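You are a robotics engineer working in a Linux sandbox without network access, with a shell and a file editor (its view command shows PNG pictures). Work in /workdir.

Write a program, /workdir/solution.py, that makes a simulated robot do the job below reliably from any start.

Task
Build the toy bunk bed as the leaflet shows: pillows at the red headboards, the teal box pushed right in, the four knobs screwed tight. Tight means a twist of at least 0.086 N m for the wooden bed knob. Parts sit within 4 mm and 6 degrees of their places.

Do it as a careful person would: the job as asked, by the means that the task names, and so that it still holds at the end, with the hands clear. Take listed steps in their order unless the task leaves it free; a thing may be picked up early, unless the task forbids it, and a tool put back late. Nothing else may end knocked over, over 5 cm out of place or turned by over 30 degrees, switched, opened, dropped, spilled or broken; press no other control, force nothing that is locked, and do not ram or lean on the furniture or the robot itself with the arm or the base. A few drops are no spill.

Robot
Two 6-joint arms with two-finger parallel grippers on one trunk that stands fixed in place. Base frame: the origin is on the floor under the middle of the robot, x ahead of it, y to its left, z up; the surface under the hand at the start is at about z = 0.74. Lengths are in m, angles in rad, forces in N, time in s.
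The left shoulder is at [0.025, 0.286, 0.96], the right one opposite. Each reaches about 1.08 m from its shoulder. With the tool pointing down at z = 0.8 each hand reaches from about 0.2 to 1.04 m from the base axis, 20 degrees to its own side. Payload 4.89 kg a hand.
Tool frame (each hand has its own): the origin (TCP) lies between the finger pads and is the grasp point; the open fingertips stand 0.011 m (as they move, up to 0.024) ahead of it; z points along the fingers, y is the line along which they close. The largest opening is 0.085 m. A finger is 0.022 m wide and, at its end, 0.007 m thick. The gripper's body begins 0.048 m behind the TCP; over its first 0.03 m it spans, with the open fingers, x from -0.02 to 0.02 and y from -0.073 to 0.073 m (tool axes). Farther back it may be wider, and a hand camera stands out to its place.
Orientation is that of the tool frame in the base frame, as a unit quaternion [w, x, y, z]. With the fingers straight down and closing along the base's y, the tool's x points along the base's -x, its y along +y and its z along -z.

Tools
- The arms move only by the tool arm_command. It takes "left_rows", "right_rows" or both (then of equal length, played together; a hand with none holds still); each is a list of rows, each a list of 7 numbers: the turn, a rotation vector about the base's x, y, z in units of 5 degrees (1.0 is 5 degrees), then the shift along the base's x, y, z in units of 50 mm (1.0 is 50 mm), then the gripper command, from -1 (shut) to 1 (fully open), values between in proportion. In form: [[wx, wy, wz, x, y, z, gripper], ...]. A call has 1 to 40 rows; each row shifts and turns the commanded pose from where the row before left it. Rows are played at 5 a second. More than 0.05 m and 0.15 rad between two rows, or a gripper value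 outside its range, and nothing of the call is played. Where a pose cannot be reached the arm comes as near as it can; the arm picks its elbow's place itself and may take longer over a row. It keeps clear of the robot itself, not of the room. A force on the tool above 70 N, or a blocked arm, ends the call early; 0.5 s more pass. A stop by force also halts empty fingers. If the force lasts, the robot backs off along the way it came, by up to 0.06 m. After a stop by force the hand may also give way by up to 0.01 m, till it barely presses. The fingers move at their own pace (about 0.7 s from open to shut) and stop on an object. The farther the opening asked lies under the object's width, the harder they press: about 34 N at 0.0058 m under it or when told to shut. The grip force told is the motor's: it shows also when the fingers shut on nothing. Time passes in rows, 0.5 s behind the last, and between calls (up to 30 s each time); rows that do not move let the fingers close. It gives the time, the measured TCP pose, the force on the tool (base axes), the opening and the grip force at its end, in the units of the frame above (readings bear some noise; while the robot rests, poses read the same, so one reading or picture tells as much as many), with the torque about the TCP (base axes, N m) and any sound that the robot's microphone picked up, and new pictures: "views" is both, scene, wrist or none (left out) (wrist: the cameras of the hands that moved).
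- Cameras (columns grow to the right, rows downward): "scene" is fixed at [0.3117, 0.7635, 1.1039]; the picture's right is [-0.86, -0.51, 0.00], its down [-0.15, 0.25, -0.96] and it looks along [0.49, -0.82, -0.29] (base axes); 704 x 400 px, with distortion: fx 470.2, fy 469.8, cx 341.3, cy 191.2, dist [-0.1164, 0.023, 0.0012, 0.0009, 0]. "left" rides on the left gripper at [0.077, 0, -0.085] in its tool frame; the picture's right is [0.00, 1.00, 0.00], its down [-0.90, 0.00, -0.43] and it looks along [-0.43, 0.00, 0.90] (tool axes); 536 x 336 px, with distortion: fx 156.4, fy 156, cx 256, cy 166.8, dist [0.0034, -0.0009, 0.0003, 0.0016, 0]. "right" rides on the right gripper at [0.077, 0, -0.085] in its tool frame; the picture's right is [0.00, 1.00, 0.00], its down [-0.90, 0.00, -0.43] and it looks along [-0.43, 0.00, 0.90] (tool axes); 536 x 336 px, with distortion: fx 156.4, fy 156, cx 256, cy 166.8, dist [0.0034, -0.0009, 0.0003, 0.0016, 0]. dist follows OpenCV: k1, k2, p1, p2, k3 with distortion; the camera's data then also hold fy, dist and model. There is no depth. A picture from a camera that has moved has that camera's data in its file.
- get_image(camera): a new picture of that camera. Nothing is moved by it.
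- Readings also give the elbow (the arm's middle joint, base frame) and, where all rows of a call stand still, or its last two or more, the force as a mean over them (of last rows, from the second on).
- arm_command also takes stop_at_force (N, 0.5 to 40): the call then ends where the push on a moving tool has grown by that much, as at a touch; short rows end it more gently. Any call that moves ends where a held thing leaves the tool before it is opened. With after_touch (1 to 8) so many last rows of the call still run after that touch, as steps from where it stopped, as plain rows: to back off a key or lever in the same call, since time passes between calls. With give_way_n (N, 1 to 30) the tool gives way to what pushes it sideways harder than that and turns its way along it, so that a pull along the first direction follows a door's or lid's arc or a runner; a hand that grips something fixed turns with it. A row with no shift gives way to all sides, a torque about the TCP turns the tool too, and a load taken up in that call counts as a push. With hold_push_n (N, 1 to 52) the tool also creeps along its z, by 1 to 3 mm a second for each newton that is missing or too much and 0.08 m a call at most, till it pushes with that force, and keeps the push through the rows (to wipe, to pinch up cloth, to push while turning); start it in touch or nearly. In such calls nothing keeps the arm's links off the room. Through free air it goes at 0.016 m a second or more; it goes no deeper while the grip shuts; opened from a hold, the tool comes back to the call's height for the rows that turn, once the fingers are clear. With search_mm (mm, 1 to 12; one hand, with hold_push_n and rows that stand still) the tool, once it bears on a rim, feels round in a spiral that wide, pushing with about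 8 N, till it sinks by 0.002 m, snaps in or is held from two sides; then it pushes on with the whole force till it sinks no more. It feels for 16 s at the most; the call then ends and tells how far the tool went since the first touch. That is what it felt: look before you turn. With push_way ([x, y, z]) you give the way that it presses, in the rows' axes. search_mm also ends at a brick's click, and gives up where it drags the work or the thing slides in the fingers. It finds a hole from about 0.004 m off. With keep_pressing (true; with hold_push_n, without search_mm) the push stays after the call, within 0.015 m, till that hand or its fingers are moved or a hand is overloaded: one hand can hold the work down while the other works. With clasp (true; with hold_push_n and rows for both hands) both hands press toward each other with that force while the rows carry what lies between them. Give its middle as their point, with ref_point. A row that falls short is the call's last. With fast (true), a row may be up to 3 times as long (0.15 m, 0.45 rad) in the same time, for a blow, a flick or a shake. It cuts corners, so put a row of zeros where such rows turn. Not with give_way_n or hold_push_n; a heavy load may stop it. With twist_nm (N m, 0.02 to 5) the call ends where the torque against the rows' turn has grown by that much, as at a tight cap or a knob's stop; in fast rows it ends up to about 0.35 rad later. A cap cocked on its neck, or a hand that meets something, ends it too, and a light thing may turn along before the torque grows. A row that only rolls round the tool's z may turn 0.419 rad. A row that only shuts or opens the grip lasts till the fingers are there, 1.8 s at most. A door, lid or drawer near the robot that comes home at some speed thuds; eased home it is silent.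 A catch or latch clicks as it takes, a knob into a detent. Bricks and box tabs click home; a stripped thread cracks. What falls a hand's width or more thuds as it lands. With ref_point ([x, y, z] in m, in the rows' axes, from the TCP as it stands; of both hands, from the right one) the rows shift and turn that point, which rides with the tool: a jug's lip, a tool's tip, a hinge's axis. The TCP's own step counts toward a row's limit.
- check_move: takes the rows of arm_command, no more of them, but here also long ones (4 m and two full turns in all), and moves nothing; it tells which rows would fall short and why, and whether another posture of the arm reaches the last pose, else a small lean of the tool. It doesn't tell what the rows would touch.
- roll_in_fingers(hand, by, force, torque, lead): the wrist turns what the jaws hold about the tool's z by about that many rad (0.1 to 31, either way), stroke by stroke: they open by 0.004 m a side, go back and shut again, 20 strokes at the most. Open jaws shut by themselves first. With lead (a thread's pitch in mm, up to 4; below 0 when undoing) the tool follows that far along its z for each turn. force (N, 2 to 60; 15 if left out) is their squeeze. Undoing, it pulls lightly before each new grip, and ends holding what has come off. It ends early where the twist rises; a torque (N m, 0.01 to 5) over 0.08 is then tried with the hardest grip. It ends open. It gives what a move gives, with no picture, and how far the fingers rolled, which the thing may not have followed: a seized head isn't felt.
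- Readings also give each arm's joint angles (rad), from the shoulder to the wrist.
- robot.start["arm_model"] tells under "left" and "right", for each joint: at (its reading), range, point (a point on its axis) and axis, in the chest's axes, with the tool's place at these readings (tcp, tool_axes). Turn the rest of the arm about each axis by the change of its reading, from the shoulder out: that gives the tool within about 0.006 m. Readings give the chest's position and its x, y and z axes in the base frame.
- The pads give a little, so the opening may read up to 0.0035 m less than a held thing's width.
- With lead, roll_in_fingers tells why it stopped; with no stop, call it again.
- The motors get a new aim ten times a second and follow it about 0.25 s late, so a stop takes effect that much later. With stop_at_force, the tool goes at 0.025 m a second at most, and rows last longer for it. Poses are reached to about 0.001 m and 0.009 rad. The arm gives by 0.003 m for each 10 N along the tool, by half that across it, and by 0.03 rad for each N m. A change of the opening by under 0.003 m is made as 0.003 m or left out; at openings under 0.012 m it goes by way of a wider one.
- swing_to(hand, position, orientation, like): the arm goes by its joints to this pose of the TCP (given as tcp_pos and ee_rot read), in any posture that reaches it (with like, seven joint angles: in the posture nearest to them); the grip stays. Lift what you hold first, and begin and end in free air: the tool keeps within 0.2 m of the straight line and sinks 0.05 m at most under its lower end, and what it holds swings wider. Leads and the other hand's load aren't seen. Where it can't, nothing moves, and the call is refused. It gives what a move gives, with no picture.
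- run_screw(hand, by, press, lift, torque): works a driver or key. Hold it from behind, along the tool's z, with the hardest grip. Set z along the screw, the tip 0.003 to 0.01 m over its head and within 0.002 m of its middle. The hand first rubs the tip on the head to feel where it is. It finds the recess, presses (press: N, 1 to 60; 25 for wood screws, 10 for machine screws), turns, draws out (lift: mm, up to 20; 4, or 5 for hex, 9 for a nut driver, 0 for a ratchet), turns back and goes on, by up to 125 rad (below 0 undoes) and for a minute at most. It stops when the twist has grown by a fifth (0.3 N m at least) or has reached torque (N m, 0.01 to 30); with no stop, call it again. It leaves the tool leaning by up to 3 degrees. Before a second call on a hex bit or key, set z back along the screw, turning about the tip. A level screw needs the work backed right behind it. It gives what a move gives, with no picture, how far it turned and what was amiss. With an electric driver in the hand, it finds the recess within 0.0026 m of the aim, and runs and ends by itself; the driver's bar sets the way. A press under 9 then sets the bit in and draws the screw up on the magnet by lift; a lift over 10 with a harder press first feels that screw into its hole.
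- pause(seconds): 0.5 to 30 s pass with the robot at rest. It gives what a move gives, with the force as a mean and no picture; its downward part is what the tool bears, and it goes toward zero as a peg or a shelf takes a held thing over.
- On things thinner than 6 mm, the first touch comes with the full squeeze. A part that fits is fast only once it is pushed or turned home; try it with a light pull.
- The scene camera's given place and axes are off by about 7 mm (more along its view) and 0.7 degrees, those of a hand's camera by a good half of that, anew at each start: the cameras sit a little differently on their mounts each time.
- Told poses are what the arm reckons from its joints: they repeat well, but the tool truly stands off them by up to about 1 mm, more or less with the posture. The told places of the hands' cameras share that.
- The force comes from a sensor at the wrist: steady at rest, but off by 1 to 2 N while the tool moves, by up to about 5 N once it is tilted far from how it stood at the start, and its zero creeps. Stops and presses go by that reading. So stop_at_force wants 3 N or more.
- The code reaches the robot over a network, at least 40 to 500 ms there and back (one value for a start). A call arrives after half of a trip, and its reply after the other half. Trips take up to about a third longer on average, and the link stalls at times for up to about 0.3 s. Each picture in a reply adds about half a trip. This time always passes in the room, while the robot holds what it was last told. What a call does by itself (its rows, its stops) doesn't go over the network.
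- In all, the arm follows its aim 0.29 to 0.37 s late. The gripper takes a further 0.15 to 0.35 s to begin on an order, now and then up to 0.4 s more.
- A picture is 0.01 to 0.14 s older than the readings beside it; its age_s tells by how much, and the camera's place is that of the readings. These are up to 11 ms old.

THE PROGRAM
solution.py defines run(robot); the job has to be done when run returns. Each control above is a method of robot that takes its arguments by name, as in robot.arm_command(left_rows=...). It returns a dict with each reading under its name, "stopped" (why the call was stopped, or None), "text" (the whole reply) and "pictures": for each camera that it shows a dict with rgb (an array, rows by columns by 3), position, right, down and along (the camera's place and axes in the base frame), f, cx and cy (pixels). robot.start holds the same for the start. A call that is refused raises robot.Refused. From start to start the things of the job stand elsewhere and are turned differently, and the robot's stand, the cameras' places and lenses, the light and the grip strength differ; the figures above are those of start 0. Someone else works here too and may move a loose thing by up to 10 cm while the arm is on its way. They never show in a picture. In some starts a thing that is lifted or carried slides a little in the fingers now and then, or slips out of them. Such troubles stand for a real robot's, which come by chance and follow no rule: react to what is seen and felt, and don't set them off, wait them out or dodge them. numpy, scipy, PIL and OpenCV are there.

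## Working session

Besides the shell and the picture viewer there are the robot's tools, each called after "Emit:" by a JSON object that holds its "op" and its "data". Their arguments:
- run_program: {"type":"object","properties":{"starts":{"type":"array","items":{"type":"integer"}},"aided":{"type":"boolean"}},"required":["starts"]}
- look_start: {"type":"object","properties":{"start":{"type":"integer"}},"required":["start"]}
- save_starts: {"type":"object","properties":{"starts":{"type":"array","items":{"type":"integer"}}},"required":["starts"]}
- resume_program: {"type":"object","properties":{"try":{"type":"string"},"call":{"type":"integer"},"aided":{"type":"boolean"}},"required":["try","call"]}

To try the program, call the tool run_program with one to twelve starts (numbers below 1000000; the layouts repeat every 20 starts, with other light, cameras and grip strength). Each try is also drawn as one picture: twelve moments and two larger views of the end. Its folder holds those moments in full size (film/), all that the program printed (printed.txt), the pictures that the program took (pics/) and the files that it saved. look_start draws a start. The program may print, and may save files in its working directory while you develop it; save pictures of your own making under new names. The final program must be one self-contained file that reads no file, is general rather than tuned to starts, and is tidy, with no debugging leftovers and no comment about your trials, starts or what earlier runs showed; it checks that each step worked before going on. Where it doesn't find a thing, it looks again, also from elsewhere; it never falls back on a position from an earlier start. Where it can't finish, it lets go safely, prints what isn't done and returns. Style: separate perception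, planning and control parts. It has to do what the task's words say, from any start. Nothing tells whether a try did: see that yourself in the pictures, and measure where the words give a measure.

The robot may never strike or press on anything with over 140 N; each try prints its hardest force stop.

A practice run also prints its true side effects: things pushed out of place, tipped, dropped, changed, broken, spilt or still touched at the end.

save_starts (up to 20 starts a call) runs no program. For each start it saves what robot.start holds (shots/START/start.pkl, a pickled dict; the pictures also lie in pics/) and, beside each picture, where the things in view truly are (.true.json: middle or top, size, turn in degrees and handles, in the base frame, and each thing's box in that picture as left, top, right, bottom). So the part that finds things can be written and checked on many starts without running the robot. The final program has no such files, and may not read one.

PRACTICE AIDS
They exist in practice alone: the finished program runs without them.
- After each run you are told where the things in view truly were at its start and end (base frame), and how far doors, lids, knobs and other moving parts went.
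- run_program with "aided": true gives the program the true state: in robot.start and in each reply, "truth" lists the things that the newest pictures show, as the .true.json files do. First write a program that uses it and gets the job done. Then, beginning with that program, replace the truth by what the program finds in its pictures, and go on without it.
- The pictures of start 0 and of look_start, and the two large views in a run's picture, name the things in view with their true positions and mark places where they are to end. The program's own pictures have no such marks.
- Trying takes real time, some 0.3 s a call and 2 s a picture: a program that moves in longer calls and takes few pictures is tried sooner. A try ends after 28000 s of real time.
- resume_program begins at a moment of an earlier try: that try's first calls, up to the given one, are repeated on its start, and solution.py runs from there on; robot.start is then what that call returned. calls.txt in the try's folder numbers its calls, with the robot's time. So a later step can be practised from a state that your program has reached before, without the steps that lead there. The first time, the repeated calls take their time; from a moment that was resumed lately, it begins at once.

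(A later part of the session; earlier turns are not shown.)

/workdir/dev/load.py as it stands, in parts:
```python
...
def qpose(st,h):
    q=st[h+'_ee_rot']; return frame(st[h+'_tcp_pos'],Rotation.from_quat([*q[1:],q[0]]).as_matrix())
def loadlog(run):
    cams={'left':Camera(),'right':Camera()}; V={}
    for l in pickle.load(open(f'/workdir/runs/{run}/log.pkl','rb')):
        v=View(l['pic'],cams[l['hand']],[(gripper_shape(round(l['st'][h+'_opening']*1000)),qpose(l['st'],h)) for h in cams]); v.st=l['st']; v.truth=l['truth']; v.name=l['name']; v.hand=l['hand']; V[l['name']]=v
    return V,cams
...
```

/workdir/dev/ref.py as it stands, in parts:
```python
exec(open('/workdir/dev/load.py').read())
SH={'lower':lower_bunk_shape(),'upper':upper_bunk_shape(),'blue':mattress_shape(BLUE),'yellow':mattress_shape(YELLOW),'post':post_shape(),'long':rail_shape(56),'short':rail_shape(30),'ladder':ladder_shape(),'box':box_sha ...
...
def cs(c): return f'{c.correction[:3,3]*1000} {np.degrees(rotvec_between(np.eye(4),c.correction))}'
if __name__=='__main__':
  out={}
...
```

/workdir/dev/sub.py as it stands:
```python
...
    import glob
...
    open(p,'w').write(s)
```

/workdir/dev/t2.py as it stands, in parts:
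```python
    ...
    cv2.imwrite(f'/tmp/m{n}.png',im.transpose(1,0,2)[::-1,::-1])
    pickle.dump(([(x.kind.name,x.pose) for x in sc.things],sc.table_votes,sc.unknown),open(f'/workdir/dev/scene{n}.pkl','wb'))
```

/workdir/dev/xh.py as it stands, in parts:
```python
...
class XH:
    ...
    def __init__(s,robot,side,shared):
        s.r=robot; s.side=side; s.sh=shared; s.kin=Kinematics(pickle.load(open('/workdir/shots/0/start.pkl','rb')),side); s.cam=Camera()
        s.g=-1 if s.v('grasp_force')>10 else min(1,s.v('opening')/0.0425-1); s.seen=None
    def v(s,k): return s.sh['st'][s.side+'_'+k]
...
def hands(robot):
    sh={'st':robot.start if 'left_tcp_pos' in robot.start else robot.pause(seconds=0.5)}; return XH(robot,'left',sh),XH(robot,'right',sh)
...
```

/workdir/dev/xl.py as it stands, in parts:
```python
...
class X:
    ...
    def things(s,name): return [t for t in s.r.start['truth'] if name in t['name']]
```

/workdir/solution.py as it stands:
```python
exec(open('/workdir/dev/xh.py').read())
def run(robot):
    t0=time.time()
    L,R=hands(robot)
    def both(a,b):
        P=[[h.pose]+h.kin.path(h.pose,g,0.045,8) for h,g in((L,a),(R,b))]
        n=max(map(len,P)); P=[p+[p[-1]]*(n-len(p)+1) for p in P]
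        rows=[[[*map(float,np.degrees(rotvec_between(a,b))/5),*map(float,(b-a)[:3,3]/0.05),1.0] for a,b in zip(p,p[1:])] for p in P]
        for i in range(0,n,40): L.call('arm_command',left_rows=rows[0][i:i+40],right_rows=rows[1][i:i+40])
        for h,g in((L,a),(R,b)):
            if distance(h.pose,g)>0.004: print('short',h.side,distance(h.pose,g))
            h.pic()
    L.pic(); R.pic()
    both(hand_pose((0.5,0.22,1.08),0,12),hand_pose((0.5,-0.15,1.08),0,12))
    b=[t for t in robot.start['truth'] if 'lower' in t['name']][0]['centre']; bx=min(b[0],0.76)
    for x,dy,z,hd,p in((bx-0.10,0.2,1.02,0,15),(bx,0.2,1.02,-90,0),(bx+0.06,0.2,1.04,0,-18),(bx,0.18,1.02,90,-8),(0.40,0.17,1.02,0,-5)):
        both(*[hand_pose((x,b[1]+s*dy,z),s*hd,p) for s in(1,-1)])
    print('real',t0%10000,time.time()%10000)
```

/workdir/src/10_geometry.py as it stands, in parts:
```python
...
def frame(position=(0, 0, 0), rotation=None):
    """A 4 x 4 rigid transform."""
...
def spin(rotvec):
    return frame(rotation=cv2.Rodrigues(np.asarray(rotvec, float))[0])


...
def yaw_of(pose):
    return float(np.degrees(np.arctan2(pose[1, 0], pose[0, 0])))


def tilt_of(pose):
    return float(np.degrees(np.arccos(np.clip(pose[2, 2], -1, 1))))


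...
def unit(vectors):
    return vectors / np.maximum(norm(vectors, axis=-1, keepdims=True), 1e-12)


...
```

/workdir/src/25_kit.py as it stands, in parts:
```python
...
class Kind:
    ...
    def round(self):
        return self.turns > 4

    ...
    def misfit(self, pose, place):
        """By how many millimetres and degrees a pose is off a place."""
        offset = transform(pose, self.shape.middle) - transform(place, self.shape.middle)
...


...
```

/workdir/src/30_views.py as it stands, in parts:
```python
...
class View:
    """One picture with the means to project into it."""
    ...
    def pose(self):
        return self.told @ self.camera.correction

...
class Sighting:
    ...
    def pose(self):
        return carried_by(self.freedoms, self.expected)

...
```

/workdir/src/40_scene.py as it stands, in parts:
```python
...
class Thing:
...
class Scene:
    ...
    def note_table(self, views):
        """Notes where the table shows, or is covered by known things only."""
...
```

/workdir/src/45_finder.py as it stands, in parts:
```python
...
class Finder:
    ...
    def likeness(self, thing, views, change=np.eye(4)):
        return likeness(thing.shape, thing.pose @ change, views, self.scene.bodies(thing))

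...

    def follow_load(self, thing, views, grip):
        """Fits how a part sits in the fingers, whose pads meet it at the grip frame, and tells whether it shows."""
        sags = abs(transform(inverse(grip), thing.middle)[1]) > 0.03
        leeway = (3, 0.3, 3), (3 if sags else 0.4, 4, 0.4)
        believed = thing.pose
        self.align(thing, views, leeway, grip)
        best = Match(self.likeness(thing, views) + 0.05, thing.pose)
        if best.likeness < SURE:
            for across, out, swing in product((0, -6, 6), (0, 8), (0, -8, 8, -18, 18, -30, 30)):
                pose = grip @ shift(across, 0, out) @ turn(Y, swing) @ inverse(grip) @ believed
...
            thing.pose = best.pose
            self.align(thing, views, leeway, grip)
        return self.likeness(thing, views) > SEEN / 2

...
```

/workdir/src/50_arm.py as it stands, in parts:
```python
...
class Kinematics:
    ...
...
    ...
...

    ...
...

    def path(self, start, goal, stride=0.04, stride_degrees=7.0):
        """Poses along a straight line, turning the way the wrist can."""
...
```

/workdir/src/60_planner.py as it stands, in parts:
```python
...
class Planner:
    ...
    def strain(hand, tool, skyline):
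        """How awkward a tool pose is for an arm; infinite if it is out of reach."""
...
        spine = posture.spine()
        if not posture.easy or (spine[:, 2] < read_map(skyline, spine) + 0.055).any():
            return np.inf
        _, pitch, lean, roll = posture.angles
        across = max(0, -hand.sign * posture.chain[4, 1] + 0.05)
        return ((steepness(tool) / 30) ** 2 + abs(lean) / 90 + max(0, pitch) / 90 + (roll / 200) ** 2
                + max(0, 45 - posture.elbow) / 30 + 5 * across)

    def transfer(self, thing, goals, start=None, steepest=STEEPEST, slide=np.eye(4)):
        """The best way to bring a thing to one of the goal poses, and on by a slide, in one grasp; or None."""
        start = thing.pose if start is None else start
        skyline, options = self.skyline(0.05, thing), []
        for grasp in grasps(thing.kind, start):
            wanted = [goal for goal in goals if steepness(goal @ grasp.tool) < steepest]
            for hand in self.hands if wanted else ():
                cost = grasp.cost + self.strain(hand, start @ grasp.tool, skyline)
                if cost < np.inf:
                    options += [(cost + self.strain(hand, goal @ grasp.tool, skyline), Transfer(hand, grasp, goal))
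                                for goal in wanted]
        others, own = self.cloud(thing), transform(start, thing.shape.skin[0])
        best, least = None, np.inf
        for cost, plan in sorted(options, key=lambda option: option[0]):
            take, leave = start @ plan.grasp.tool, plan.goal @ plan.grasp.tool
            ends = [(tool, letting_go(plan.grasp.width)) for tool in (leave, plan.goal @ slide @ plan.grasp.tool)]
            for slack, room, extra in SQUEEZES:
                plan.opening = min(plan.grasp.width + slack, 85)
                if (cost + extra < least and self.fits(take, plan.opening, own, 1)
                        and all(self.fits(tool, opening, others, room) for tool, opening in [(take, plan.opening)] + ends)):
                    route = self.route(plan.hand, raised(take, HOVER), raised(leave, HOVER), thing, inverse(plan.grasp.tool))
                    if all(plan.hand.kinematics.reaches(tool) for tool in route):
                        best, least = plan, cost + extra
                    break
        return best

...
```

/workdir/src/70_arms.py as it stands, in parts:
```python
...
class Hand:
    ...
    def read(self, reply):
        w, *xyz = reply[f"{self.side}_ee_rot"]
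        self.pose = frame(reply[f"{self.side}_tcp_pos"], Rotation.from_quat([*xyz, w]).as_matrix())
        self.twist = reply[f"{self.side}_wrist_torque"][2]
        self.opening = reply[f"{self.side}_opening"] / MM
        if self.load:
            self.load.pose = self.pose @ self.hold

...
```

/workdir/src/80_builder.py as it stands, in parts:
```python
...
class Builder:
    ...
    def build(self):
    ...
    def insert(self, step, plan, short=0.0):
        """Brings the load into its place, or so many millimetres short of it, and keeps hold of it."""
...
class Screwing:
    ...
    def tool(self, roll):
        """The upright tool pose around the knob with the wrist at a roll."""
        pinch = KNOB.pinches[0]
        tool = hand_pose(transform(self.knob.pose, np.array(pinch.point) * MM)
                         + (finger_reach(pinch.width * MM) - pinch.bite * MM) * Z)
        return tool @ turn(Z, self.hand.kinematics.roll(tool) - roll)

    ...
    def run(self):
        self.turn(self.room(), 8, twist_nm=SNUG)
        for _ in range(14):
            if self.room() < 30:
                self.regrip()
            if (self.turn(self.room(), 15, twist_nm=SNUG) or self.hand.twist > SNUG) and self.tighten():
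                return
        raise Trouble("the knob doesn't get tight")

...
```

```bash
        builder.build()
        print("The bunk bed is built.")
    except Trouble as trouble:
        print(f"Giving up: {trouble}. Not done: {', '.join(step.name for step in builder.undone())}.")
    finally:
        with suppress(Trouble):
            builder.let_go()
EOF
python3 - <<'EOF'
def sub(p,*pairs):
    p='/workdir/src/'+p; s=open(p).read()
    for a,b in zip(pairs[::2],pairs[1::2]):
        assert s.count(a)==1,(p,a,s.count(a)); s=s.replace(a,b)
    open(p,'w').write(s)
sub('00_head.py','from dataclasses','from contextlib import suppress\nfrom dataclasses','permutations, product','permutations, product, takewhile')
sub('25_kit.py','''LEAFLET = [
''','''LEAFLET = [
    Step("lower bunk", LOWER_BUNK, LOWER_BUNK, np.eye(4), 0),
''','[LOWER_BUNK] + [step.kind for step in LEAFLET]','(step.kind for step in LEAFLET)',
'''    def misfit(self, pose, place):''','''    def turned_like(self, pose, other):
        """The pose that looks the same as this one and is turned most like the other."""
        if self.round:
            return pose @ turn(Z, yaw_of(inverse(pose) @ other))
        return min((pose @ symmetry for symmetry in self.symmetries), key=lambda same: degrees_between(same, other))

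    def misfit(self, pose, place):''',
'''        turned = min(degrees_between(pose, place @ symmetry) for symmetry in self.symmetries)
        return np.array([norm(offset) / MM, tilt_of(inverse(place) @ pose) if self.round else turned])''',
'''        return np.array([norm(offset) / MM, degrees_between(self.turned_like(pose, place), place)])''')
sub('80_builder.py','''        return min(self.places(step), key=lambda place: degrees_between(place, thing.pose))''','''        return step.kind.turned_like(self.scene.seat(step), thing.pose)''')
sub('60_planner.py','''SURVEY_HEIGHT = 1.02
''','''SURVEY_HEIGHT = 1.02
LOOKING_PLACES = [(0.6, 0.05), (0.45, -0.06), (0.76, 0.16), (0.45, 0.16), (0.76, -0.06)]    # they cover the arms' reach
''')
sub('50_arm.py','''    def posture(self, pose):
        """The posture that reaches a tool pose with room to spare, or None."""
        centre = pose[:3, 3] - self.hand * pose[:3, 2]
        across = centre - self.base
        if norm(across[:2]) < 0.22:
            return None
        swing = np.degrees(np.arctan2(across[1], across[0]) - np.arcsin(self.offset / norm(across[:2])))
''','''    def solve(self, pose):
        """The posture that comes nearest to a tool pose."""
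        centre = pose[:3, 3] - self.hand * pose[:3, 2]
        across = centre - self.base
        swing = np.degrees(np.arctan2(across[1], across[0]) - np.arcsin(self.offset / max(norm(across[:2]), 0.22)))
''','''        if not (18 < np.degrees(bend) < 152 and 25 < fold < 203 and abs(lean) < 72 and abs(roll) < ROLL_LIMIT):
            return None
''','''        easy = (norm(across[:2]) > 0.22 and 18 < np.degrees(bend) < 152 and 25 < fold < 203
                and abs(lean) < 72 and abs(roll) < ROLL_LIMIT)
''','''float(np.degrees(bend)), chain)
''','''float(np.degrees(bend)), chain, easy)

    def reaches(self, pose):
        return self.solve(pose).easy

    def roll(self, pose):
        return self.solve(pose).angles[3]

    def limb(self, pose):
        """Points along the forearm, the wrist and the hand, and at its camera."""
        return np.vstack([self.solve(pose).spine(), transform(pose, [(0, 0, 0), (0, 0, -0.08), (0.05, 0, -0.09)])])
''','''        first, last = self.posture(start), self.posture(goal)
        by_joints = first is not None and last is not None and norm(last.angles - first.angles) > 20
''','''        first, last = self.solve(start), self.solve(goal)
        by_joints = norm(last.angles - first.angles) > 20
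''','''    chain: np.ndarray       # shoulder, elbow, three wrist points and the hand's root
''','''    chain: np.ndarray       # shoulder, elbow, three wrist points and the hand's root
    easy: bool              # whether the arm can take it with room to spare
''')
p='/workdir/src/60_planner.py'; s=open(p).read()
s=s.replace('''        posture = hand.kinematics.posture(tool)
        if posture is None:
            return np.inf
        spine = posture.spine()
        if (spine''','''        posture = hand.kinematics.solve(tool)
        spine = posture.spine()
        if not posture.easy or (spine''').replace('kinematics.posture','kinematics.reaches'); open(p,'w').write(s)
p='/workdir/src/80_builder.py'; s=open(p).read().replace('kinematics.posture','kinematics.reaches'); open(p,'w').write(s)
sub('45_finder.py','''    def likeness(self, thing, views''','''    def strayed(self, thing, views):
        """Whether the views plainly show a fitted part away from its place; if so, that is noted."""
        there = self.likeness(thing, views)
        if there > SEEN:
            return False
        best = self.best_match(thing, views)
        away = best.likeness > max(SEEN, there) + 0.15 and thing.kind.misfit(best.pose, thing.pose)[0] > 4
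        if away:
            self.scene.move(thing, best.pose)
        return away

    def likeness(self, thing, views''',
'FLAT if len(group) > 1 else TRACKED, group)','FLAT if standing else TRACKED, group)',
'''        best = self.match(kind.shape, thing.pose''','''        standing = thing.kind in (LOWER_BUNK, RACK, PLAIN_BOARD) and tilt_of(thing.pose) < 1
        best = self.match(kind.shape, thing.pose''')
open('/workdir/src/45_finder.py','a').write('''
    def follow_drawer(self, thing, views, step):
        """Fits how far a part stands out of its place along its runners, and tells whether it shows."""
        seat, leeway = self.scene.seat(step), ((0.7, 5, 0.1), (0.1, 0.1, 1.5))
        thing.pose = max(self.match(thing.shape, seat @ shift(y=-out), views, leeway, [thing], seat)
                         for out in range(0, 60, 6)).pose
        self.align(thing, views, leeway, thing.pose)
        return self.likeness(thing, views) > SEEN / 2
''')
sub('45_finder.py','''    def match(self, shape, pose, views, leeway, but=()):
        """Fits a guessed pose to the nearest views."""''','''    def match(self, shape, pose, views, leeway, but=(), anchor=None):
        """Fits a guessed pose to the nearest views, with that leeway about its middle or in an anchor's frame."""''',
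'''        freedom = Freedom(*leeway)
        fit([Sighting(shape, pose, view, others, [(freedom, frame(middle))]) for view in views], (5, 4, 3, 2), (2, 1.5))
        pose = freedom.about(frame(middle)) @ pose
''','''        freedoms = [(Freedom(*leeway), frame(middle) if anchor is None else anchor)]
        fit([Sighting(shape, pose, view, others, freedoms) for view in views], (5, 4, 3, 2), (2, 1.5))
        pose = carried_by(freedoms, pose)
''','''                chain, others = [(Freedom(*leeway), grip)], self.scene.bodies(thing)
                fit([Sighting(thing.shape, pose, view, others, chain) for view in views], (5, 4, 3, 2))
                pose = carried_by(chain, pose)
                best = max(best, Match(likeness(thing.shape, pose, views, others), pose))
''','''                best = max(best, self.match(thing.shape, pose, views, leeway, [thing], grip))
''')
EOF
cat > dev/sub.py <<'EOF'
def sub(p,*pairs):
    import glob
    p=glob.glob('/workdir/src/'+p+'*')[0] if p[0].isdigit() else '/workdir/'+p; s=open(p).read()
    for a,b in zip(pairs[::2],pairs[1::2]):
        assert s.count(a)==1,(p,a,s.count(a)); s=s.replace(a,b)
    open(p,'w').write(s)
EOF
ls runs/019_start20/pics | head -12; df -h /workdir | tail -1; python3 -c "
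import pickle
l=pickle.load(open('/workdir/runs/018_start9/log.pkl','rb'))[-1]
print({k:v for k,v in l['pic'].items() if k!='rgb'}); print(l['truth'][0]); print([t['name'] for t in l['truth']])"
```

```text
000_left.json
000_left.png
000_right.json
000_right.png
000_scene.json
000_scene.png
001_left.json
001_left.png
002_right.json
002_right.png
004_left.json
004_left.png
/dev/vda        252G  1.9G   80G   3% /
{'position': array([0.4221, 0.0091, 1.0448]), 'right': array([-0.9995,  0.0291,  0.0084]), 'down': array([0.0299, 0.9046, 0.4253]), 'along': array([ 0.0048,  0.4253, -0.9051]), 'f': 156.4, 'cx': 256.0, 'cy': 166.8, 'fy': 156.0, 'dist': array([ 0.0034, -0.0009,  0.0003,  0.0016,  0.    ]), 'model': 'radial', 'age_s': 0.032}
{'name': 'lower toy bunk', 'centre': [0.467, 0.13, 0.779], 'size': [0.19, 0.103, 0.078], 'yaw': -92.0, 'tilt': 0, 'foot_top_z': [0.74, 0.818]}
['lower toy bunk', 'upper toy bunk', 'blue toy mattress', 'yellow toy mattress', 'toy bed post', 'toy bed post', 'toy bed post', 'toy bed post', 'long guard rail', 'short guard rail', 'toy ladder', 'toy bed box', 'wooden bed knob', 'wooden bed knob', 'plain toy board', 'drilled toy board']
```

```bash
cd /workdir && cat > dev/hooks.py <<'EOF'


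# ---- dev hooks ----
import pickle, time, traceback
np.set_printoptions(precision=1, suppress=True, linewidth=200)
TRUE_NAMES = {"lower bunk": "lower toy", "upper bunk": "upper toy", "blue mattress": "blue", "yellow mattress": "yellow", "post": "bed post",
              "long rail": "long", "short rail": "short", "ladder": "ladder", "teal box": "bed box", "knob": "bed knob", "plain board": "plain", "drilled board": "drilled"}
class Spy:
    def __init__(s, robot):
        s.r, s.Refused, s.n, s.clock, s.truth, s.log = robot, robot.Refused, 0, 0, {}, open("log.pkl", "wb")
        s.start = robot.start
    def note(s, *a): pickle.dump(a, s.log); s.log.flush()
    def say(s, *a): s.note("say", " ".join(map(str, (f"[{s.n} {s.clock:.0f}s]",) + a)))
    def get_image(s, camera):
        r = s.r.get_image(camera=camera); s.n += 1; p = r["pictures"][camera]; p["n"] = s.n; s.truth[s.n] = r.get("truth") or []
        s.note("pic", s.n, camera, {k: v for k, v in p.items() if k != "rgb"}, r.get("truth")); return r
    def arm_command(s, **k):
        s.n += 1; r = s.r.arm_command(**k); s.clock = r["clock"]; s.last = {a: b for a, b in r.items() if a != "pictures"}
        s.note("call", s.n, k, s.last)
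        ex = [l for l in r["text"].split("\n") if not l.startswith(("left_", "right_", "chest", "clock", "left joints", "right joints", "stops so far"))]
        h = [x for x in ("left", "right") if x + "_rows" in k][-1]; o = {a: b for a, b in k.items() if "rows" not in a}
        s.say("   >", h[0], len(k[h + "_rows"]), *o.values(), np.array(r[h + "_tcp_pos"]) * 1000, "F", np.array(r[h + "_force"]), "T", r[h + "_wrist_torque"][2], "o", round(r[h + "_opening"] * 1000, 1),
              " | ".join(ex).replace("the force on the tool changed by as much as was asked", "FORCE").split("; the commanded")[0][:200])
        return r
_view_init = View.__init__
def _vi(s, picture, *a): _view_init(s, picture, *a); s.n = picture["n"]
View.__init__ = _vi
def spy_on(b, spy):
    def state(): return [(t.kind.name, t.pose, t.base and b.scene.things.index(t.base)) for t in b.scene.things]
    def error(t, views):
        c = [x for v in views for x in spy.truth.get(v.n, []) if TRUE_NAMES[t.kind.name] in x["name"]]
        if not c: return ""
        x = min(c, key=lambda x: norm(x["centre"] - t.middle)); m = 360 / t.kind.turns
        return f"err {(t.middle - x['centre']) * 1000} yaw {(yaw_of(t.pose) - x.get('yaw', 0) + m / 2) % m - m / 2:.1f} truetilt {x.get('tilt')}"
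    depth = [0]
    def watch(name):
        f = getattr(b.finder, name)
        def g(t, views, *a, **k):
            p0, t0 = t.pose, time.process_time(); depth[0] += 1
            try: r = f(t, views, *a, **k)
            finally: depth[0] -= 1
            if depth[0] == 0:
                spy.note("fit", spy.n, name, b.scene.things.index(t), [v.n for v in views], state(), p0, [h.camera.correction for h in b.arms.hands], [(h.opening, h.pose) for h in b.arms.hands])
                spy.say(name, t.kind.name, r, f"like {b.finder.likeness(t, views[:4]):.2f} moved", t.kind.misfit(t.pose, p0), f"tilt {tilt_of(t.pose):.1f}", error(t, views), f"{time.process_time() - t0:.1f}s")
            return r
        setattr(b.finder, name, g)
    for n in ("locate", "follow_load", "align", "follow_drawer", "strayed"): watch(n)
    pick, carry, confirm = b.pick, b.carry_out, b.confirm
    def _pick(t, plan):
        spy.say("PICK", t.kind.name, plan.hand.side, "at", plan.hand.kinematics.solve(t.pose @ plan.grasp.tool).angles, "to", plan.hand.kinematics.solve(plan.goal @ plan.grasp.tool).angles, "tool", plan.grasp.tool[:3, 3] * 1000, "open", plan.opening)
        return pick(t, plan)
    def _carry(step, t):
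        spy.say("STEP", step.name)
        spy.note("step", spy.n, step.name, dict(things=state(), votes=b.scene.table_votes.astype(np.uint8), cams=[(h.camera.correction, h.camera.table_colour, h.asked_opening, h.home) for h in b.arms.hands],
                 done=[(s.name, b.scene.things.index(x)) for s, x in b.done.items()], start={**{k: v for k, v in spy.start.items() if k not in ("pictures", "truth")}, **getattr(spy, "last", {})}))
        try: return carry(step, t)
        except Trouble as e: spy.say("TROUBLE", e); raise
    b.pick, b.carry_out = _pick, _carry
RESUME = None
_run, _binit = run, Builder.__init__
def _bi(b, spy):
    _binit(b, spy); spy_on(b, spy)
    if RESUME:
        kinds = {k.name: k for k in [*KIT, RACK, PLAIN_BOARD]}
        b.scene.things += [Thing(kinds[n], p) for n, p, _ in RESUME["things"]]
        for t, (_, _, base) in zip(b.scene.things, RESUME["things"]): t.base = None if base is None else b.scene.things[base]
        b.scene.table_votes += RESUME["votes"]; b.scene.note_table([]); b.finder.calibrated = True
        for h, c in zip(b.arms.hands, RESUME["cams"]): h.camera.correction, h.camera.table_colour, h.asked_opening, h.home = c
        b.done = {next(s for s in LEAFLET if s.name == n): b.scene.things[i] for n, i in RESUME["done"]}
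        b.take_stock = lambda: None
    EXTRA(b, spy)
def EXTRA(b, spy): pass
Builder.__init__ = _bi
def run(robot):
    spy = Spy(robot); t0 = time.time()
    if RESUME: spy.start, spy.n = RESUME["start"], RESUME["n"]
    _run(spy)
    print(f"sim {spy.clock:.0f} s, cpu {time.process_time():.0f} s, calls {spy.n}")
EOF
cat > dev/build.py <<'EOF'
"""build.py final | dev [extra.py] | resume RUN STEPNAME[#k] [extra.py]"""
import sys,glob,pickle,base64,zlib
def records(run):
    f=open(glob.glob(f'/workdir/runs/{run}')[0]+'/log.pkl','rb')
    while True:
        try: yield pickle.load(f)
        except Exception: return
if __name__=='__main__':
    text='\n\n\n'.join(open(f).read().strip('\n') for f in sorted(glob.glob('/workdir/src/*.py')))+'\n'
    mode=sys.argv[1]
    if mode!='final': text+=open('/workdir/dev/hooks.py').read()
    if mode=='resume':
        name,_,k=sys.argv[3].partition('#')
        r=[r for r in records(sys.argv[2]) if r[0]=='step' and r[2]==name][int(k or 0)]; r[3]['n']=r[1]
        text+=f'import base64,zlib\nRESUME=pickle.loads(zlib.decompress(base64.b64decode({base64.b64encode(zlib.compress(pickle.dumps(r[3])))!r})))\n'
        print('resume at call',r[1])
    if sys.argv[-1].endswith('.py') and len(sys.argv)>2: text+=open(sys.argv[-1]).read()
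    open('/workdir/solution.py','w').write(text); compile(text,'s','exec')
EOF
cat > dev/log.py <<'EOF'
import sys; sys.path.insert(0,'/workdir/dev')
from build import records
lo,hi=(int(sys.argv[2]),int(sys.argv[3])) if len(sys.argv)>3 else (0,1e9)
for r in records(sys.argv[1]):
    if r[0]=='say' and lo<=int(r[1][1:].split()[0])<=hi: print(' '.join(r[1].split()).replace('[ ','[').replace(' ]',']'))
EOF
cat > dev/dry.py <<'EOF'
exec(open('/workdir/dev/load.py').read())
np.set_printoptions(precision=0)
class Fake:
    class Refused(Exception): pass
    def __init__(s):
        s.start=pickle.load(open('/workdir/shots/0/start.pkl','rb')); s.st=dict(s.start); s.rows=0
    def arm_command(s,**k):
        for i,h in enumerate(('left','right')):
            P=qpose(s.st,h); hand=s.b.arms.hands[i]
            for r in k.get(h+'_rows',[]):
                w,d=np.radians(np.array(r[:3])*5),np.array(r[3:6])*0.05
                assert norm(d)<=0.05 and (norm(w)<=0.15 or (norm(w)<0.419 and abs(unit(w)@P[:3,2])>0.999)),(r,norm(d),norm(w))
                P=frame(P[:3,3]+d,(spin(w)@P)[:3,:3]); o=(r[6]+1)*0.0425; s.rows+=1
                if not hand.kinematics.reaches(P): s.bad+=1
                s.st[h+'_opening']=o if o>0 else s.width/1000
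            x,y,z,w=Rotation.from_matrix(P[:3,:3]).as_quat(); s.st[h+'_ee_rot']=[w,x,y,z]; s.st[h+'_tcp_pos']=P[:3,3]
            if 'twist_nm' in k and h+'_rows' in k: s.strokes+=1
            s.st[h+'_wrist_torque']=[0,0,0.2 if s.strokes>3 else 0]
        L=[hd.kinematics.limb(qpose(s.st,hd.side)) for hd in s.b.arms.hands]; s.gap=min(s.gap,norm(L[0][:,None]-L[1],axis=2).min())
        s.st['stopped']=None; return s.st
def make(n):
    r=Fake(); b=r.b=Builder(r); th,b.scene.table_votes,b.scene.unknown=pickle.load(open(f'/workdir/dev/scene{n}.pkl','rb'))
    kinds={k.name:k for k in [*KIT,RACK,PLAIN_BOARD]}; b.scene.things+=[Thing(kinds[k],p) for k,p in th]
    b.take_stock=lambda:None; b.arms.look=lambda *a:[]
    for f in('locate','follow_load','align','follow_drawer'): setattr(b.finder,f,lambda *a,**k:True)
    b.finder.likeness=lambda *a:1; r.bad=r.strokes=0; r.gap=1; r.width=0
    pick,carry=b.pick,b.carry_out
    def _pick(t,plan):
        r.width=plan.grasp.width; r.strokes=0; A=lambda P:plan.hand.kinematics.solve(P@plan.grasp.tool).angles[1:].round().astype(int).tolist()
        r.txt+=f' {plan.hand.side[0]}{A(t.pose)}>{A(plan.goal)} t{(plan.grasp.tool[:3,3]*1000).round().astype(int).tolist()} +{plan.opening-plan.grasp.width:.0f}'.replace(', ',','); return pick(t,plan)
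    def _carry(step,t):
        r.txt=''; r.bad=0; r.gap=1; t0=time.time()
        try: carry(step,t)
        finally: _print(n,step.name,r.txt,f'bad {r.bad}'*bool(r.bad),f'gap {r.gap:.2f}'*bool(r.gap<0.17),f'{time.time()-t0:.0f}s'*(time.time()-t0>3))
    b.pick,b.carry_out=_pick,_carry
    return b
_print=print
def print(*a):
    if 'done' not in a[0] or 'Not' in a[0]: _print(*a)
if __name__=='__main__':
  for n in sys.argv[1:]:
    b=make(n); b.build(); _print(n,'site',b.scene.the(LOWER_BUNK).pose[:2,3]*1000,'rows',b.arms.robot.rows)
EOF
OMP_NUM_THREADS=1 python3 dev/dry.py 20 22 2>&1 | tail -50
```

```text
20 lower bunk  l[0,0,-67]>[0,0,32] t[86,0,71] +14   
20 teal box  r[0,0,-14]>[0,0,-39] t[0,-20,25] +6   
20 blue mattress  l[0,0,-94]>[0,0,-64] t[0,0,28] +14   
20 back head post  r[-28,-11,-21]>[-14,27,61] t[0,7,108] +10   
20 back foot post  r[-4,15,76]>[-14,-6,-24] t[-4,0,107] +14   
20 front head post  r[0,0,75]>[0,0,-38] t[0,0,106] +14   
20 front foot post  r[-15,-4,-13]>[-13,-7,-27] t[0,4,107] +14   
20 upper bunk  l[0,0,-3]>[0,0,18] t[-86,0,44] +14   
20 back head knob  l[0,0,-43]>[0,0,17] t[0,0,44] +14   
20 back foot knob  r[0,0,5]>[0,0,-22] t[0,0,44] +14   
20 front head knob  r[0,0,-20]>[0,0,22] t[0,0,44] +14   
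20 front foot knob  r[0,0,15]>[0,0,-25] t[0,0,44] +14   
20 yellow mattress  l[0,0,-87]>[0,0,-64] t[0,0,28] +14   
20 long rail  r[0,0,-110]>[0,0,61] t[0,0,57] +14   
20 short rail  r[0,0,67]>[0,0,56] t[0,0,57] +14   
20 ladder  r[0,0,80]>[0,0,61] t[0,0,172] +14   
20 site [560.  30.] rows 2940
22 lower bunk  l[0,0,109]>[0,0,18] t[-86,0,74] +14   
22 teal box  r[-15,-2,-6]>[-10,-11,-48] t[0,-24,26] +14   
22 blue mattress  l[-5,-1,-48]>[0,0,116] t[0,0,28] +14   
22 back head post  l[0,0,-64]>[0,0,17] t[0,0,106] +14   
22 back foot post  r[0,0,75]>[0,0,-26] t[0,0,106] +14   
22 front head post  r[0,0,79]>[0,0,-42] t[0,0,106] +14   
22 front foot post  r[0,0,-7]>[0,0,-29] t[0,0,106] +14   
22 upper bunk  l[0,0,-9]>[0,0,18] t[-86,0,44] +14   
22 back head knob  l[0,0,-22]>[0,0,-43] t[0,0,44] +6   
22 back foot knob  r[0,0,13]>[0,0,4] t[0,0,44] +14   
22 front head knob  r[0,0,21]>[0,0,-12] t[0,0,44] +14   
22 front foot knob  r[0,0,-13]>[0,0,31] t[0,0,44] +14   
22 yellow mattress  l[0,0,-91]>[0,0,-64] t[0,0,28] +14   
22 long rail  r[0,0,-105]>[0,0,57] t[0,0,57] +14   
22 short rail  r[0,0,72]>[0,0,51] t[0,0,57] +14   
22 ladder  r[0,0,87]>[0,0,57] t[0,0,172] +14   
22 site [510.  50.] rows 2936
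```

```bash
cd /workdir && python3 - <<'EOF'
exec(open('dev/sub.py').read())
sub('60','''                cost = grasp.cost + self.strain(hand, start @ grasp.tool, skyline)
''','''                crossing = max(0, hand.sign * (wanted[0][1, 3] - start[1, 3]))
                cost = grasp.cost + 8 * crossing + self.strain(hand, start @ grasp.tool, skyline)
''','''        across = max(0, -hand.sign * posture.chain[4, 1] + 0.05)
''','''        across = max(0, -hand.sign * posture.chain[4, 1])
''','+ 5 * across','+ 2 * across')
EOF
python3 dev/build.py dev
```

```text
(no output)
```

Emit:
{"op": "run_program", "data": {"starts": [30,31,32,33], "aided": true}}

```text
start 30: the program ran to its end; ended at 1590 s after 764 calls; force stops 0; side effects: none; picture: runs/020_start30/film.png
truly, at the start (base frame, m): lower toy bunk middle [0.678, 0.08, 0.779], turned 156.0 degrees; upper toy bunk middle [0.743, 0.358, 0.765], turned -88.0 degrees; blue toy mattress middle [0.493, 0.295, 0.759], turned 137.0 degrees; yellow toy mattress middle [0.642, 0.355, 0.76], turned -88.0 degrees; toy bed post middle [0.783, -0.071, 0.81], turned -95.0 degrees; toy bed post middle [0.779, -0.119, 0.81], turned -95.0 degrees; toy bed post middle [0.774, -0.167, 0.81], turned -95.0 degrees; toy bed post middle [0.77, -0.215, 0.81], turned -95.0 degrees; long guard rail middle [0.707, -0.118, 0.775], turned -95.0 degrees; short guard rail middle [0.654, -0.088, 0.775], turned -95.0 degrees; toy ladder middle [0.705, -0.246, 0.83], turned -95.0 degrees; toy bed box middle [0.612, -0.224, 0.773], turned -95.0 degrees; wooden bed knob middle [0.539, -0.057, 0.782], turned -95.0 degrees; wooden bed knob middle [0.534, -0.117, 0.782], turned -95.0 degrees; wooden bed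 knob middle [0.529, -0.177, 0.782], turned -95.0 degrees; wooden bed knob middle [0.523, -0.236, 0.782], turned -95.0 degrees
truly, at the end (base frame, m): lower toy bunk middle [0.403, 0.029, 0.779], turned -91.0 degrees; upper toy bunk middle [0.412, 0.029, 0.884], turned -91.0 degrees; blue toy mattress middle [0.411, 0.029, 0.79], turned -91.0 degrees; yellow toy mattress middle [0.411, 0.029, 0.892], turned -91.0 degrees; toy bed post middle [0.447, 0.114, 0.831], turned 178.0 degrees; toy bed post middle [0.445, -0.058, 0.831], turned 178.0 degrees; toy bed post middle [0.379, 0.115, 0.831], turned -93.0 degrees; toy bed post middle [0.377, -0.057, 0.831], turned -94.0 degrees; long guard rail middle [0.449, 0.029, 0.898], turned 89.0 degrees; short guard rail middle [0.375, 0.06, 0.898], turned -90.0 degrees; toy ladder middle [0.36, -0.017, 0.827], turned -91.0 degrees; toy bed box middle [0.401, 0.069, 0.75], turned -91.0 degrees; wooden bed knob middle [0.447, 0.114, 0.905], turned 4.0 degrees; wooden bed knob middle [0.445, -0.058, 0.905], turned -1.0 degrees; wooden bed knob middle [0.379, 0.115, 0.905], turned 19.0 degrees; wooden bed knob middle [0.377, -0.057, 0.905], turned 26.0 degrees
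lower bunk: done
teal box: done
blue mattress: a move was stopped: stopped in row 35 (left hand): the held thing left the tool; the commanded pose is now the measured one; looking again
blue mattress: done
back head post: done
back foot post: done
front head post: done
front foot post: done
upper bunk: done
back head knob: done
back foot knob: done
front head knob: done
front foot knob: done
yellow mattress: done
long rail: done
short rail: done
ladder: done
The bunk bed is built.
sim 1590 s, cpu 89 s, calls 764

start 31: the program ran to its end; ended at 1027 s after 566 calls; force stops 0; side effects: none; picture: runs/020_start31/film.png
truly, at the start (base frame, m): lower toy bunk middle [0.85, -0.019, 0.779], turned -14.0 degrees; upper toy bunk middle [0.894, 0.248, 0.765], turned -97.0 degrees; blue toy mattress middle [0.648, 0.256, 0.759], turned -136.0 degrees; yellow toy mattress middle [0.794, 0.26, 0.76], turned -97.0 degrees; toy bed post middle [0.916, -0.184, 0.81], turned -102.0 degrees; toy bed post middle [0.907, -0.231, 0.81], turned -102.0 degrees; toy bed post middle [0.897, -0.278, 0.81], turned -102.0 degrees; toy bed post middle [0.887, -0.325, 0.81], turned -102.0 degrees; long guard rail middle [0.835, -0.222, 0.775], turned -102.0 degrees; short guard rail middle [0.786, -0.186, 0.775], turned -102.0 degrees; toy ladder middle [0.819, -0.349, 0.83], turned -102.0 degrees; toy bed box middle [0.729, -0.318, 0.773], turned -102.0 degrees; wooden bed knob middle [0.675, -0.143, 0.782], turned -102.0 degrees; wooden bed knob middle [0.663, -0.202, 0.782], turned -102.0 degrees; wooden bed knob middle [0.651, -0.261, 0.782], turned -102.0 degrees; wooden bed knob middle [0.639, -0.32, 0.782], turned -102.0 degrees
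truly, at the end (base frame, m): lower toy bunk middle [0.554, 0.03, 0.779], turned -91.0 degrees; upper toy bunk middle [0.563, 0.029, 0.884], turned -91.0 degrees; blue toy mattress middle [0.563, 0.029, 0.79], turned -91.0 degrees; yellow toy mattress middle [0.794, 0.26, 0.76], turned -97.0 degrees; toy bed post middle [0.598, 0.115, 0.831], turned 177.0 degrees; toy bed post middle [0.596, -0.057, 0.831], turned 176.0 degrees; toy bed post middle [0.53, 0.116, 0.831], turned 178.0 degrees; toy bed post middle [0.528, -0.056, 0.831], turned -91.0 degrees; long guard rail middle [0.835, -0.222, 0.775], turned -102.0 degrees; short guard rail middle [0.786, -0.186, 0.775], turned -102.0 degrees; toy ladder middle [0.819, -0.349, 0.83], turned -102.0 degrees; toy bed box middle [0.552, 0.069, 0.75], turned -91.0 degrees; wooden bed knob middle [0.598, 0.115, 0.905], turned 67.0 degrees; wooden bed knob middle [0.596, -0.057, 0.905], turned -7.0 degrees; wooden bed knob middle [0.608, 0.199, 0.75], turned 106.0 degrees; wooden bed knob middle [0.639, -0.32, 0.782], turned -102.0 degrees
lower bunk: done
teal box: done
blue mattress: done
back head post: done
back foot post: done
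front head post: done
front foot post: done
upper bunk: done
back head knob: done
back foot knob: done
front head knob: the knob isn't on its dowel; looking again
front head knob: no hand can take the knob as it lies; looking again
front head knob: no hand can take the knob as it lies; looking again
front head knob: no hand can take the knob as it lies; looking again
front head knob: no hand can take the knob as it lies; looking again
front head knob: the right hand fell short; looking again
Giving up: the front head knob could not be fitted. Not done: front head knob, front foot knob, yellow mattress, long rail, short rail, ladder.
sim 1027 s, cpu 90 s, calls 566

start 32: the program ran to its end; ended at 2189 s after 1411 calls; force stops 0; side effects: none; picture: runs/020_start32/film.png
truly, at the start (base frame, m): lower toy bunk middle [0.672, 0.009, 0.779], turned -13.0 degrees; upper toy bunk middle [0.72, 0.32, 0.765], turned -74.0 degrees; blue toy mattress middle [0.505, 0.272, 0.76], turned 96.0 degrees; yellow toy mattress middle [0.609, 0.268, 0.76], turned -75.0 degrees; toy bed post middle [0.772, -0.115, 0.81], turned -90.0 degrees; toy bed post middle [0.772, -0.163, 0.81], turned -90.0 degrees; toy bed post middle [0.772, -0.211, 0.81], turned -90.0 degrees; toy bed post middle [0.772, -0.259, 0.81], turned -90.0 degrees; long guard rail middle [0.7, -0.169, 0.775], turned -90.0 degrees; short guard rail middle [0.645, -0.144, 0.775], turned -90.0 degrees; toy ladder middle [0.71, -0.297, 0.83], turned -90.0 degrees; toy bed box middle [0.616, -0.284, 0.773], turned -90.0 degrees; wooden bed knob middle [0.528, -0.124, 0.782], turned -90.0 degrees; wooden bed knob middle [0.528, -0.184, 0.782], turned -90.0 degrees; wooden bed knob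 middle [0.528, -0.244, 0.782], turned -90.0 degrees; wooden bed knob middle [0.528, -0.304, 0.782], turned -90.0 degrees
truly, at the end (base frame, m): lower toy bunk middle [0.413, 0.038, 0.779], turned -97.0 degrees; upper toy bunk middle [0.421, 0.037, 0.884], turned -97.0 degrees; blue toy mattress middle [0.421, 0.038, 0.79], turned -97.0 degrees; yellow toy mattress middle [0.421, 0.038, 0.892], turned -97.0 degrees; toy bed post middle [0.465, 0.119, 0.831], turned 171.0 degrees; toy bed post middle [0.445, -0.052, 0.831], turned 171.0 degrees; toy bed post middle [0.398, 0.127, 0.831], turned -99.0 degrees; toy bed post middle [0.377, -0.044, 0.831], turned -100.0 degrees; long guard rail middle [0.458, 0.033, 0.898], turned 83.0 degrees; short guard rail middle [0.388, 0.071, 0.898], turned -97.0 degrees; toy ladder middle [0.365, -0.003, 0.827], turned 83.0 degrees; toy bed box middle [0.416, 0.079, 0.75], turned -97.0 degrees; wooden bed knob middle [0.465, 0.119, 0.905], turned 37.0 degrees; wooden bed knob middle [0.445, -0.052, 0.905], turned 40.0 degrees; wooden bed knob middle [0.398, 0.127, 0.905], turned 42.0 degrees; wooden bed knob middle [0.377, -0.044, 0.905], turned 40.0 degrees
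lower bunk: done
teal box: done
blue mattress: done
back head post: done
back foot post: done
front head post: done
front foot post: done
upper bunk: done
back head knob: done
back foot knob: done
front head knob: done
front foot knob: done
yellow mattress: done
long rail: done
short rail: done
ladder: done
The bunk bed is built.
sim 2189 s, cpu 72 s, calls 1411

start 33: the program ran to its end; ended at 1376 s after 720 calls; force stops 0; side effects: none; picture: runs/020_start33/film.png
truly, at the start (base frame, m): lower toy bunk middle [0.794, -0.003, 0.779], turned -39.0 degrees; upper toy bunk middle [0.84, 0.233, 0.765], turned -98.0 degrees; blue toy mattress middle [0.608, 0.315, 0.76], turned -179.0 degrees; yellow toy mattress middle [0.74, 0.247, 0.76], turned -98.0 degrees; toy bed post middle [0.874, -0.164, 0.81], turned -85.0 degrees; toy bed post middle [0.878, -0.212, 0.81], turned -85.0 degrees; toy bed post middle [0.883, -0.26, 0.81], turned -85.0 degrees; toy bed post middle [0.888, -0.307, 0.81], turned -85.0 degrees; long guard rail middle [0.807, -0.224, 0.775], turned -85.0 degrees; short guard rail middle [0.75, -0.204, 0.775], turned -85.0 degrees; toy ladder middle [0.83, -0.35, 0.83], turned -85.0 degrees; toy bed box middle [0.734, -0.346, 0.773], turned -85.0 degrees; wooden bed knob middle [0.632, -0.195, 0.782], turned -85.0 degrees; wooden bed knob middle [0.638, -0.255, 0.782], turned -85.0 degrees; wooden bed knob middle [0.643, -0.315, 0.782], turned -85.0 degrees; wooden bed knob middle [0.649, -0.375, 0.782], turned -85.0 degrees
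truly, at the end (base frame, m): lower toy bunk middle [0.515, 0.01, 0.779], turned -94.0 degrees; upper toy bunk middle [0.524, 0.009, 0.884], turned -94.0 degrees; blue toy mattress middle [0.524, 0.009, 0.79], turned -94.0 degrees; yellow toy mattress middle [0.524, 0.009, 0.892], turned -94.0 degrees; toy bed post middle [0.563, 0.093, 0.831], turned 174.0 degrees; toy bed post middle [0.552, -0.079, 0.831], turned -7.0 degrees; toy bed post middle [0.495, 0.097, 0.831], turned -7.0 degrees; toy bed post middle [0.484, -0.074, 0.831], turned -97.0 degrees; long guard rail middle [0.561, 0.006, 0.898], turned 86.0 degrees; short guard rail middle [0.489, 0.042, 0.898], turned -94.0 degrees; toy ladder middle [0.47, -0.034, 0.827], turned 86.0 degrees; toy bed box middle [0.516, 0.049, 0.75], turned -94.0 degrees; wooden bed knob middle [0.563, 0.093, 0.905], turned 39.0 degrees; wooden bed knob middle [0.552, -0.079, 0.905], turned 39.0 degrees; wooden bed knob middle [0.495, 0.097, 0.905], turned 100.0 degrees; wooden bed knob middle [0.484, -0.074, 0.905], turned 38.0 degrees
lower bunk: done
teal box: done
blue mattress: done
back head post: done
back foot post: done
front head post: done
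front foot post: done
upper bunk: done
back head knob: done
back foot knob: done
front head knob: done
front foot knob: done
yellow mattress: done
long rail: done
short rail: done
ladder: done
The bunk bed is built.
sim 1376 s, cpu 68 s, calls 720
```

```bash
cd /workdir; python3 dev/log.py 020_start30 | grep -v ' > ' | cut -c1-150 | sed 's/ True//;s/truetilt/tt/' | awk 'NR<=22 || (NR>=44 && NR<=70)'
```

```text
[19 26s] STEP lower bunk
[19 26s] PICK lower bunk left at [-19.2 0. 0. -94.4] to [-24.2 -0. 0. 24.2] tool [-86. -0. 74.5] open 22
[24 62s] locate lower bunk like 0.78 moved [0.6 0.1] tilt 0.0 err [-1.4 -0.4 0.3] yaw 0.4 tt 0 0.1s
[26 66s] locate lower bunk like 0.72 moved [0.3 0.] tilt 0.0 err [-1.6 -0.5 0.2] yaw 0.4 tt 0 0.1s
[33 78s] follow_load lower bunk like 0.74 moved [1.5 0.6] tilt 0.4 err [-0.2 -0.8 -0.2] yaw 0.3 tt 0 0.1s
[39 88s] locate lower bunk like 0.76 moved [0.3 0.1] tilt 0.0 err [0.2 -0.2 -0.] yaw -0.1 tt 0 0.1s
[39 88s] STEP teal box
[39 88s] PICK teal box right at [6.6 0. 0. -11.7] to [49.9 -0. 0. -49.9] tool [0. -20. 25.] open 62
[43 101s] locate teal box like 0.63 moved [0.7 0.1] tilt 0.1 err [0.6 0.3 -0.9] yaw 0.0 tt 0 0.0s
[45 106s] locate teal box like 0.72 moved [0.7 0.5] tilt 0.4 err [1.3 0.4 -1.2] yaw -0.1 tt 0 0.0s
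[52 117s] locate lower bunk like 0.68 moved [1.5 0.] tilt 0.0 err [1.4 -1.1 -0.] yaw -0.0 tt 0 0.1s
[52 117s] follow_load teal box like 0.55 moved [1.9 1.1] tilt 1.3 err [1.8 0.1 -1.3] yaw 0.7 tt 0 0.1s
[55 120s] locate lower bunk like 0.66 moved [1.7 0.1] tilt 0.0 err [1.5 -1.1 -0.] yaw -0.1 tt 0 0.1s
[55 120s] follow_load teal box like 0.55 moved [0.4 0.2] tilt 0.5 err [1.6 0.5 -1.9] yaw 0.1 tt 1 0.1s
[65 141s] locate lower bunk like 0.62 moved [0.2 0.] tilt 0.0 err [1.2 0.4 0.] yaw -0.1 tt 0 0.1s
[65 141s] follow_drawer teal box like 0.59 moved [0.6 0.5] tilt 0.0 err [0.6 0.5 -0.8] yaw -0.4 tt 0 0.4s
[72 157s] locate lower bunk like 0.65 moved [3.1 0.6] tilt 0.0 err [1.1 0.2 0.2] yaw 0.3 tt 0 0.1s
[72 157s] follow_drawer teal box like 0.43 moved [4.5 0.] tilt 0.0 err [0.8 -0.3 -0.6] yaw 0.9 tt 0 0.4s
[72 157s] STEP blue mattress
[72 157s] PICK blue mattress left at [1.4 -5.2 -0.6 -43.8] to [-33.1 -0. 0. 122.4] tool [-0. 0. 28.3] open 73
[77 171s] locate blue mattress like 0.79 moved [1.2 1.3] tilt 4.7 err [-0.1 -1.3 -0.9] yaw 0.4 tt 6 0.0s
[79 176s] locate blue mattress like 0.78 moved [0.8 1.] tilt 5.7 err [-0.6 -1.1 -0.3] yaw 0.3 tt 6 0.0s
[106 252s] locate blue mattress like 0.82 moved [3.1 3.8] tilt 4.4 err [-1. -1.6 -1.8] yaw 0.5 tt 5 0.3s
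[108 257s] locate blue mattress like 0.72 moved [2. 0.3] tilt 4.4 err [-1.1 -0.6 -0.1] yaw 0.5 tt 5 0.0s
[115 267s] locate lower bunk like 0.68 moved [0.8 0.1] tilt 0.0 err [-0.7 -0.4 0.2] yaw 0.4 tt 0 0.1s
[115 267s] follow_load blue mattress like 0.65 moved [0.8 0.4] tilt 0.5 err [-1.4 0.1 -0.7] yaw 0.0 tt 1 0.1s
[118 270s] locate lower bunk like 0.69 moved [0.1 0.1] tilt 0.1 err [-0.7 -0.4 0.3] yaw 0.3 tt 0 0.1s
[118 270s] follow_load blue mattress like 0.72 moved [0.4 0.1] tilt 0.1 err [-1.1 -0.1 -0.4] yaw 0.5 tt 1 0.1s
[122 274s] locate lower bunk like 0.71 moved [0.1 0.] tilt 0.1 err [-0.8 -0.5 0.4] yaw 0.3 tt 0 0.1s
[122 274s] follow_load blue mattress like 0.74 moved [0.4 0.1] tilt 0.1 err [-1.1 -0.5 -0.1] yaw 0.1 tt 1 0.1s
[126 280s] locate lower bunk like 0.73 moved [0.2 0.] tilt 0.1 err [-0.7 -0.6 0.4] yaw 0.3 tt 0 0.1s
[126 280s] align blue mattress None like 0.69 moved [1.1 0.4] tilt 0.3 err [-1. -1.1 0.1] yaw 0.1 tt 0 0.1s
[126 280s] STEP back head post
[126 280s] PICK post right at [16.2 -0.2 0.1 70.7] to [42.4 0. -0.1 -43.1] tool [0. -0. 106.5] open 30
[131 296s] locate post like 0.61 moved [0.9 0.9] tilt 0.1 err [-0.1 0.2 0.4] yaw 1.0 tt 0 0.0s
[133 301s] locate post like 0.62 moved [0.8 1.3] tilt 0.5 err [-0. 1. 0.3] yaw -0.3 tt 0 0.0s
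[140 314s] locate lower bunk like 0.73 moved [1.8 0.1] tilt 0.1 err [1.1 -0.3 0.5] yaw 0.4 tt 0 0.1s
[140 314s] follow_load post like 0.67 moved [1.9 0.4] tilt 0.6 err [1.2 -0. 0.1] yaw 0.4 tt 1 0.1s
[143 317s] locate lower bunk like 0.71 moved [0.3 0.1] tilt 0.1 err [1. 0.2 0.6] yaw 0.5 tt 0 0.1s
[143 317s] follow_load post like 0.64 moved [0.2 0.1] tilt 0.2 err [0.8 0.5 0.2] yaw -0.1 tt 0 0.1s
[149 325s] locate lower bunk like 0.71 moved [0.1 0.] tilt 0.1 err [0.9 0.3 0.6] yaw 0.4 tt 0 0.1s
[149 325s] follow_load post like 0.63 moved [0.4 0.2] tilt 0.3 err [0.4 0.9 0.2] yaw 0.3 tt 0 0.1s
[153 331s] locate lower bunk like 0.73 moved [0.6 0.1] tilt 0.1 err [0.9 -0.2 0.8] yaw 0.5 tt 0 0.1s
[153 331s] align post None like 0.68 moved [0.4 0.1] tilt 0.3 err [0.3 0.6 0.1] yaw 0.3 tt 0 0.1s
[153 331s] STEP back foot post
[153 331s] PICK post right at [12.9 -0.2 -0.1 72.4] to [28.6 -0.1 -0. -29.1] tool [0. 0. 106.5] open 30
[158 350s] locate post like 0.64 moved [0.8 0.3] tilt 0.1 err [-0.3 0.8 0.4] yaw 0.5 tt 0 0.0s
[160 355s] locate post like 0.70 moved [0.5 0.9] tilt 0.7 err [-0.3 1.2 0.2] yaw -0.2 tt 0 0.0s
[167 367s] locate lower bunk like 0.65 moved [1.2 0.3] tilt 0.1 err [-0.2 -0.4 0.5] yaw 0.2 tt 0 0.1s
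```

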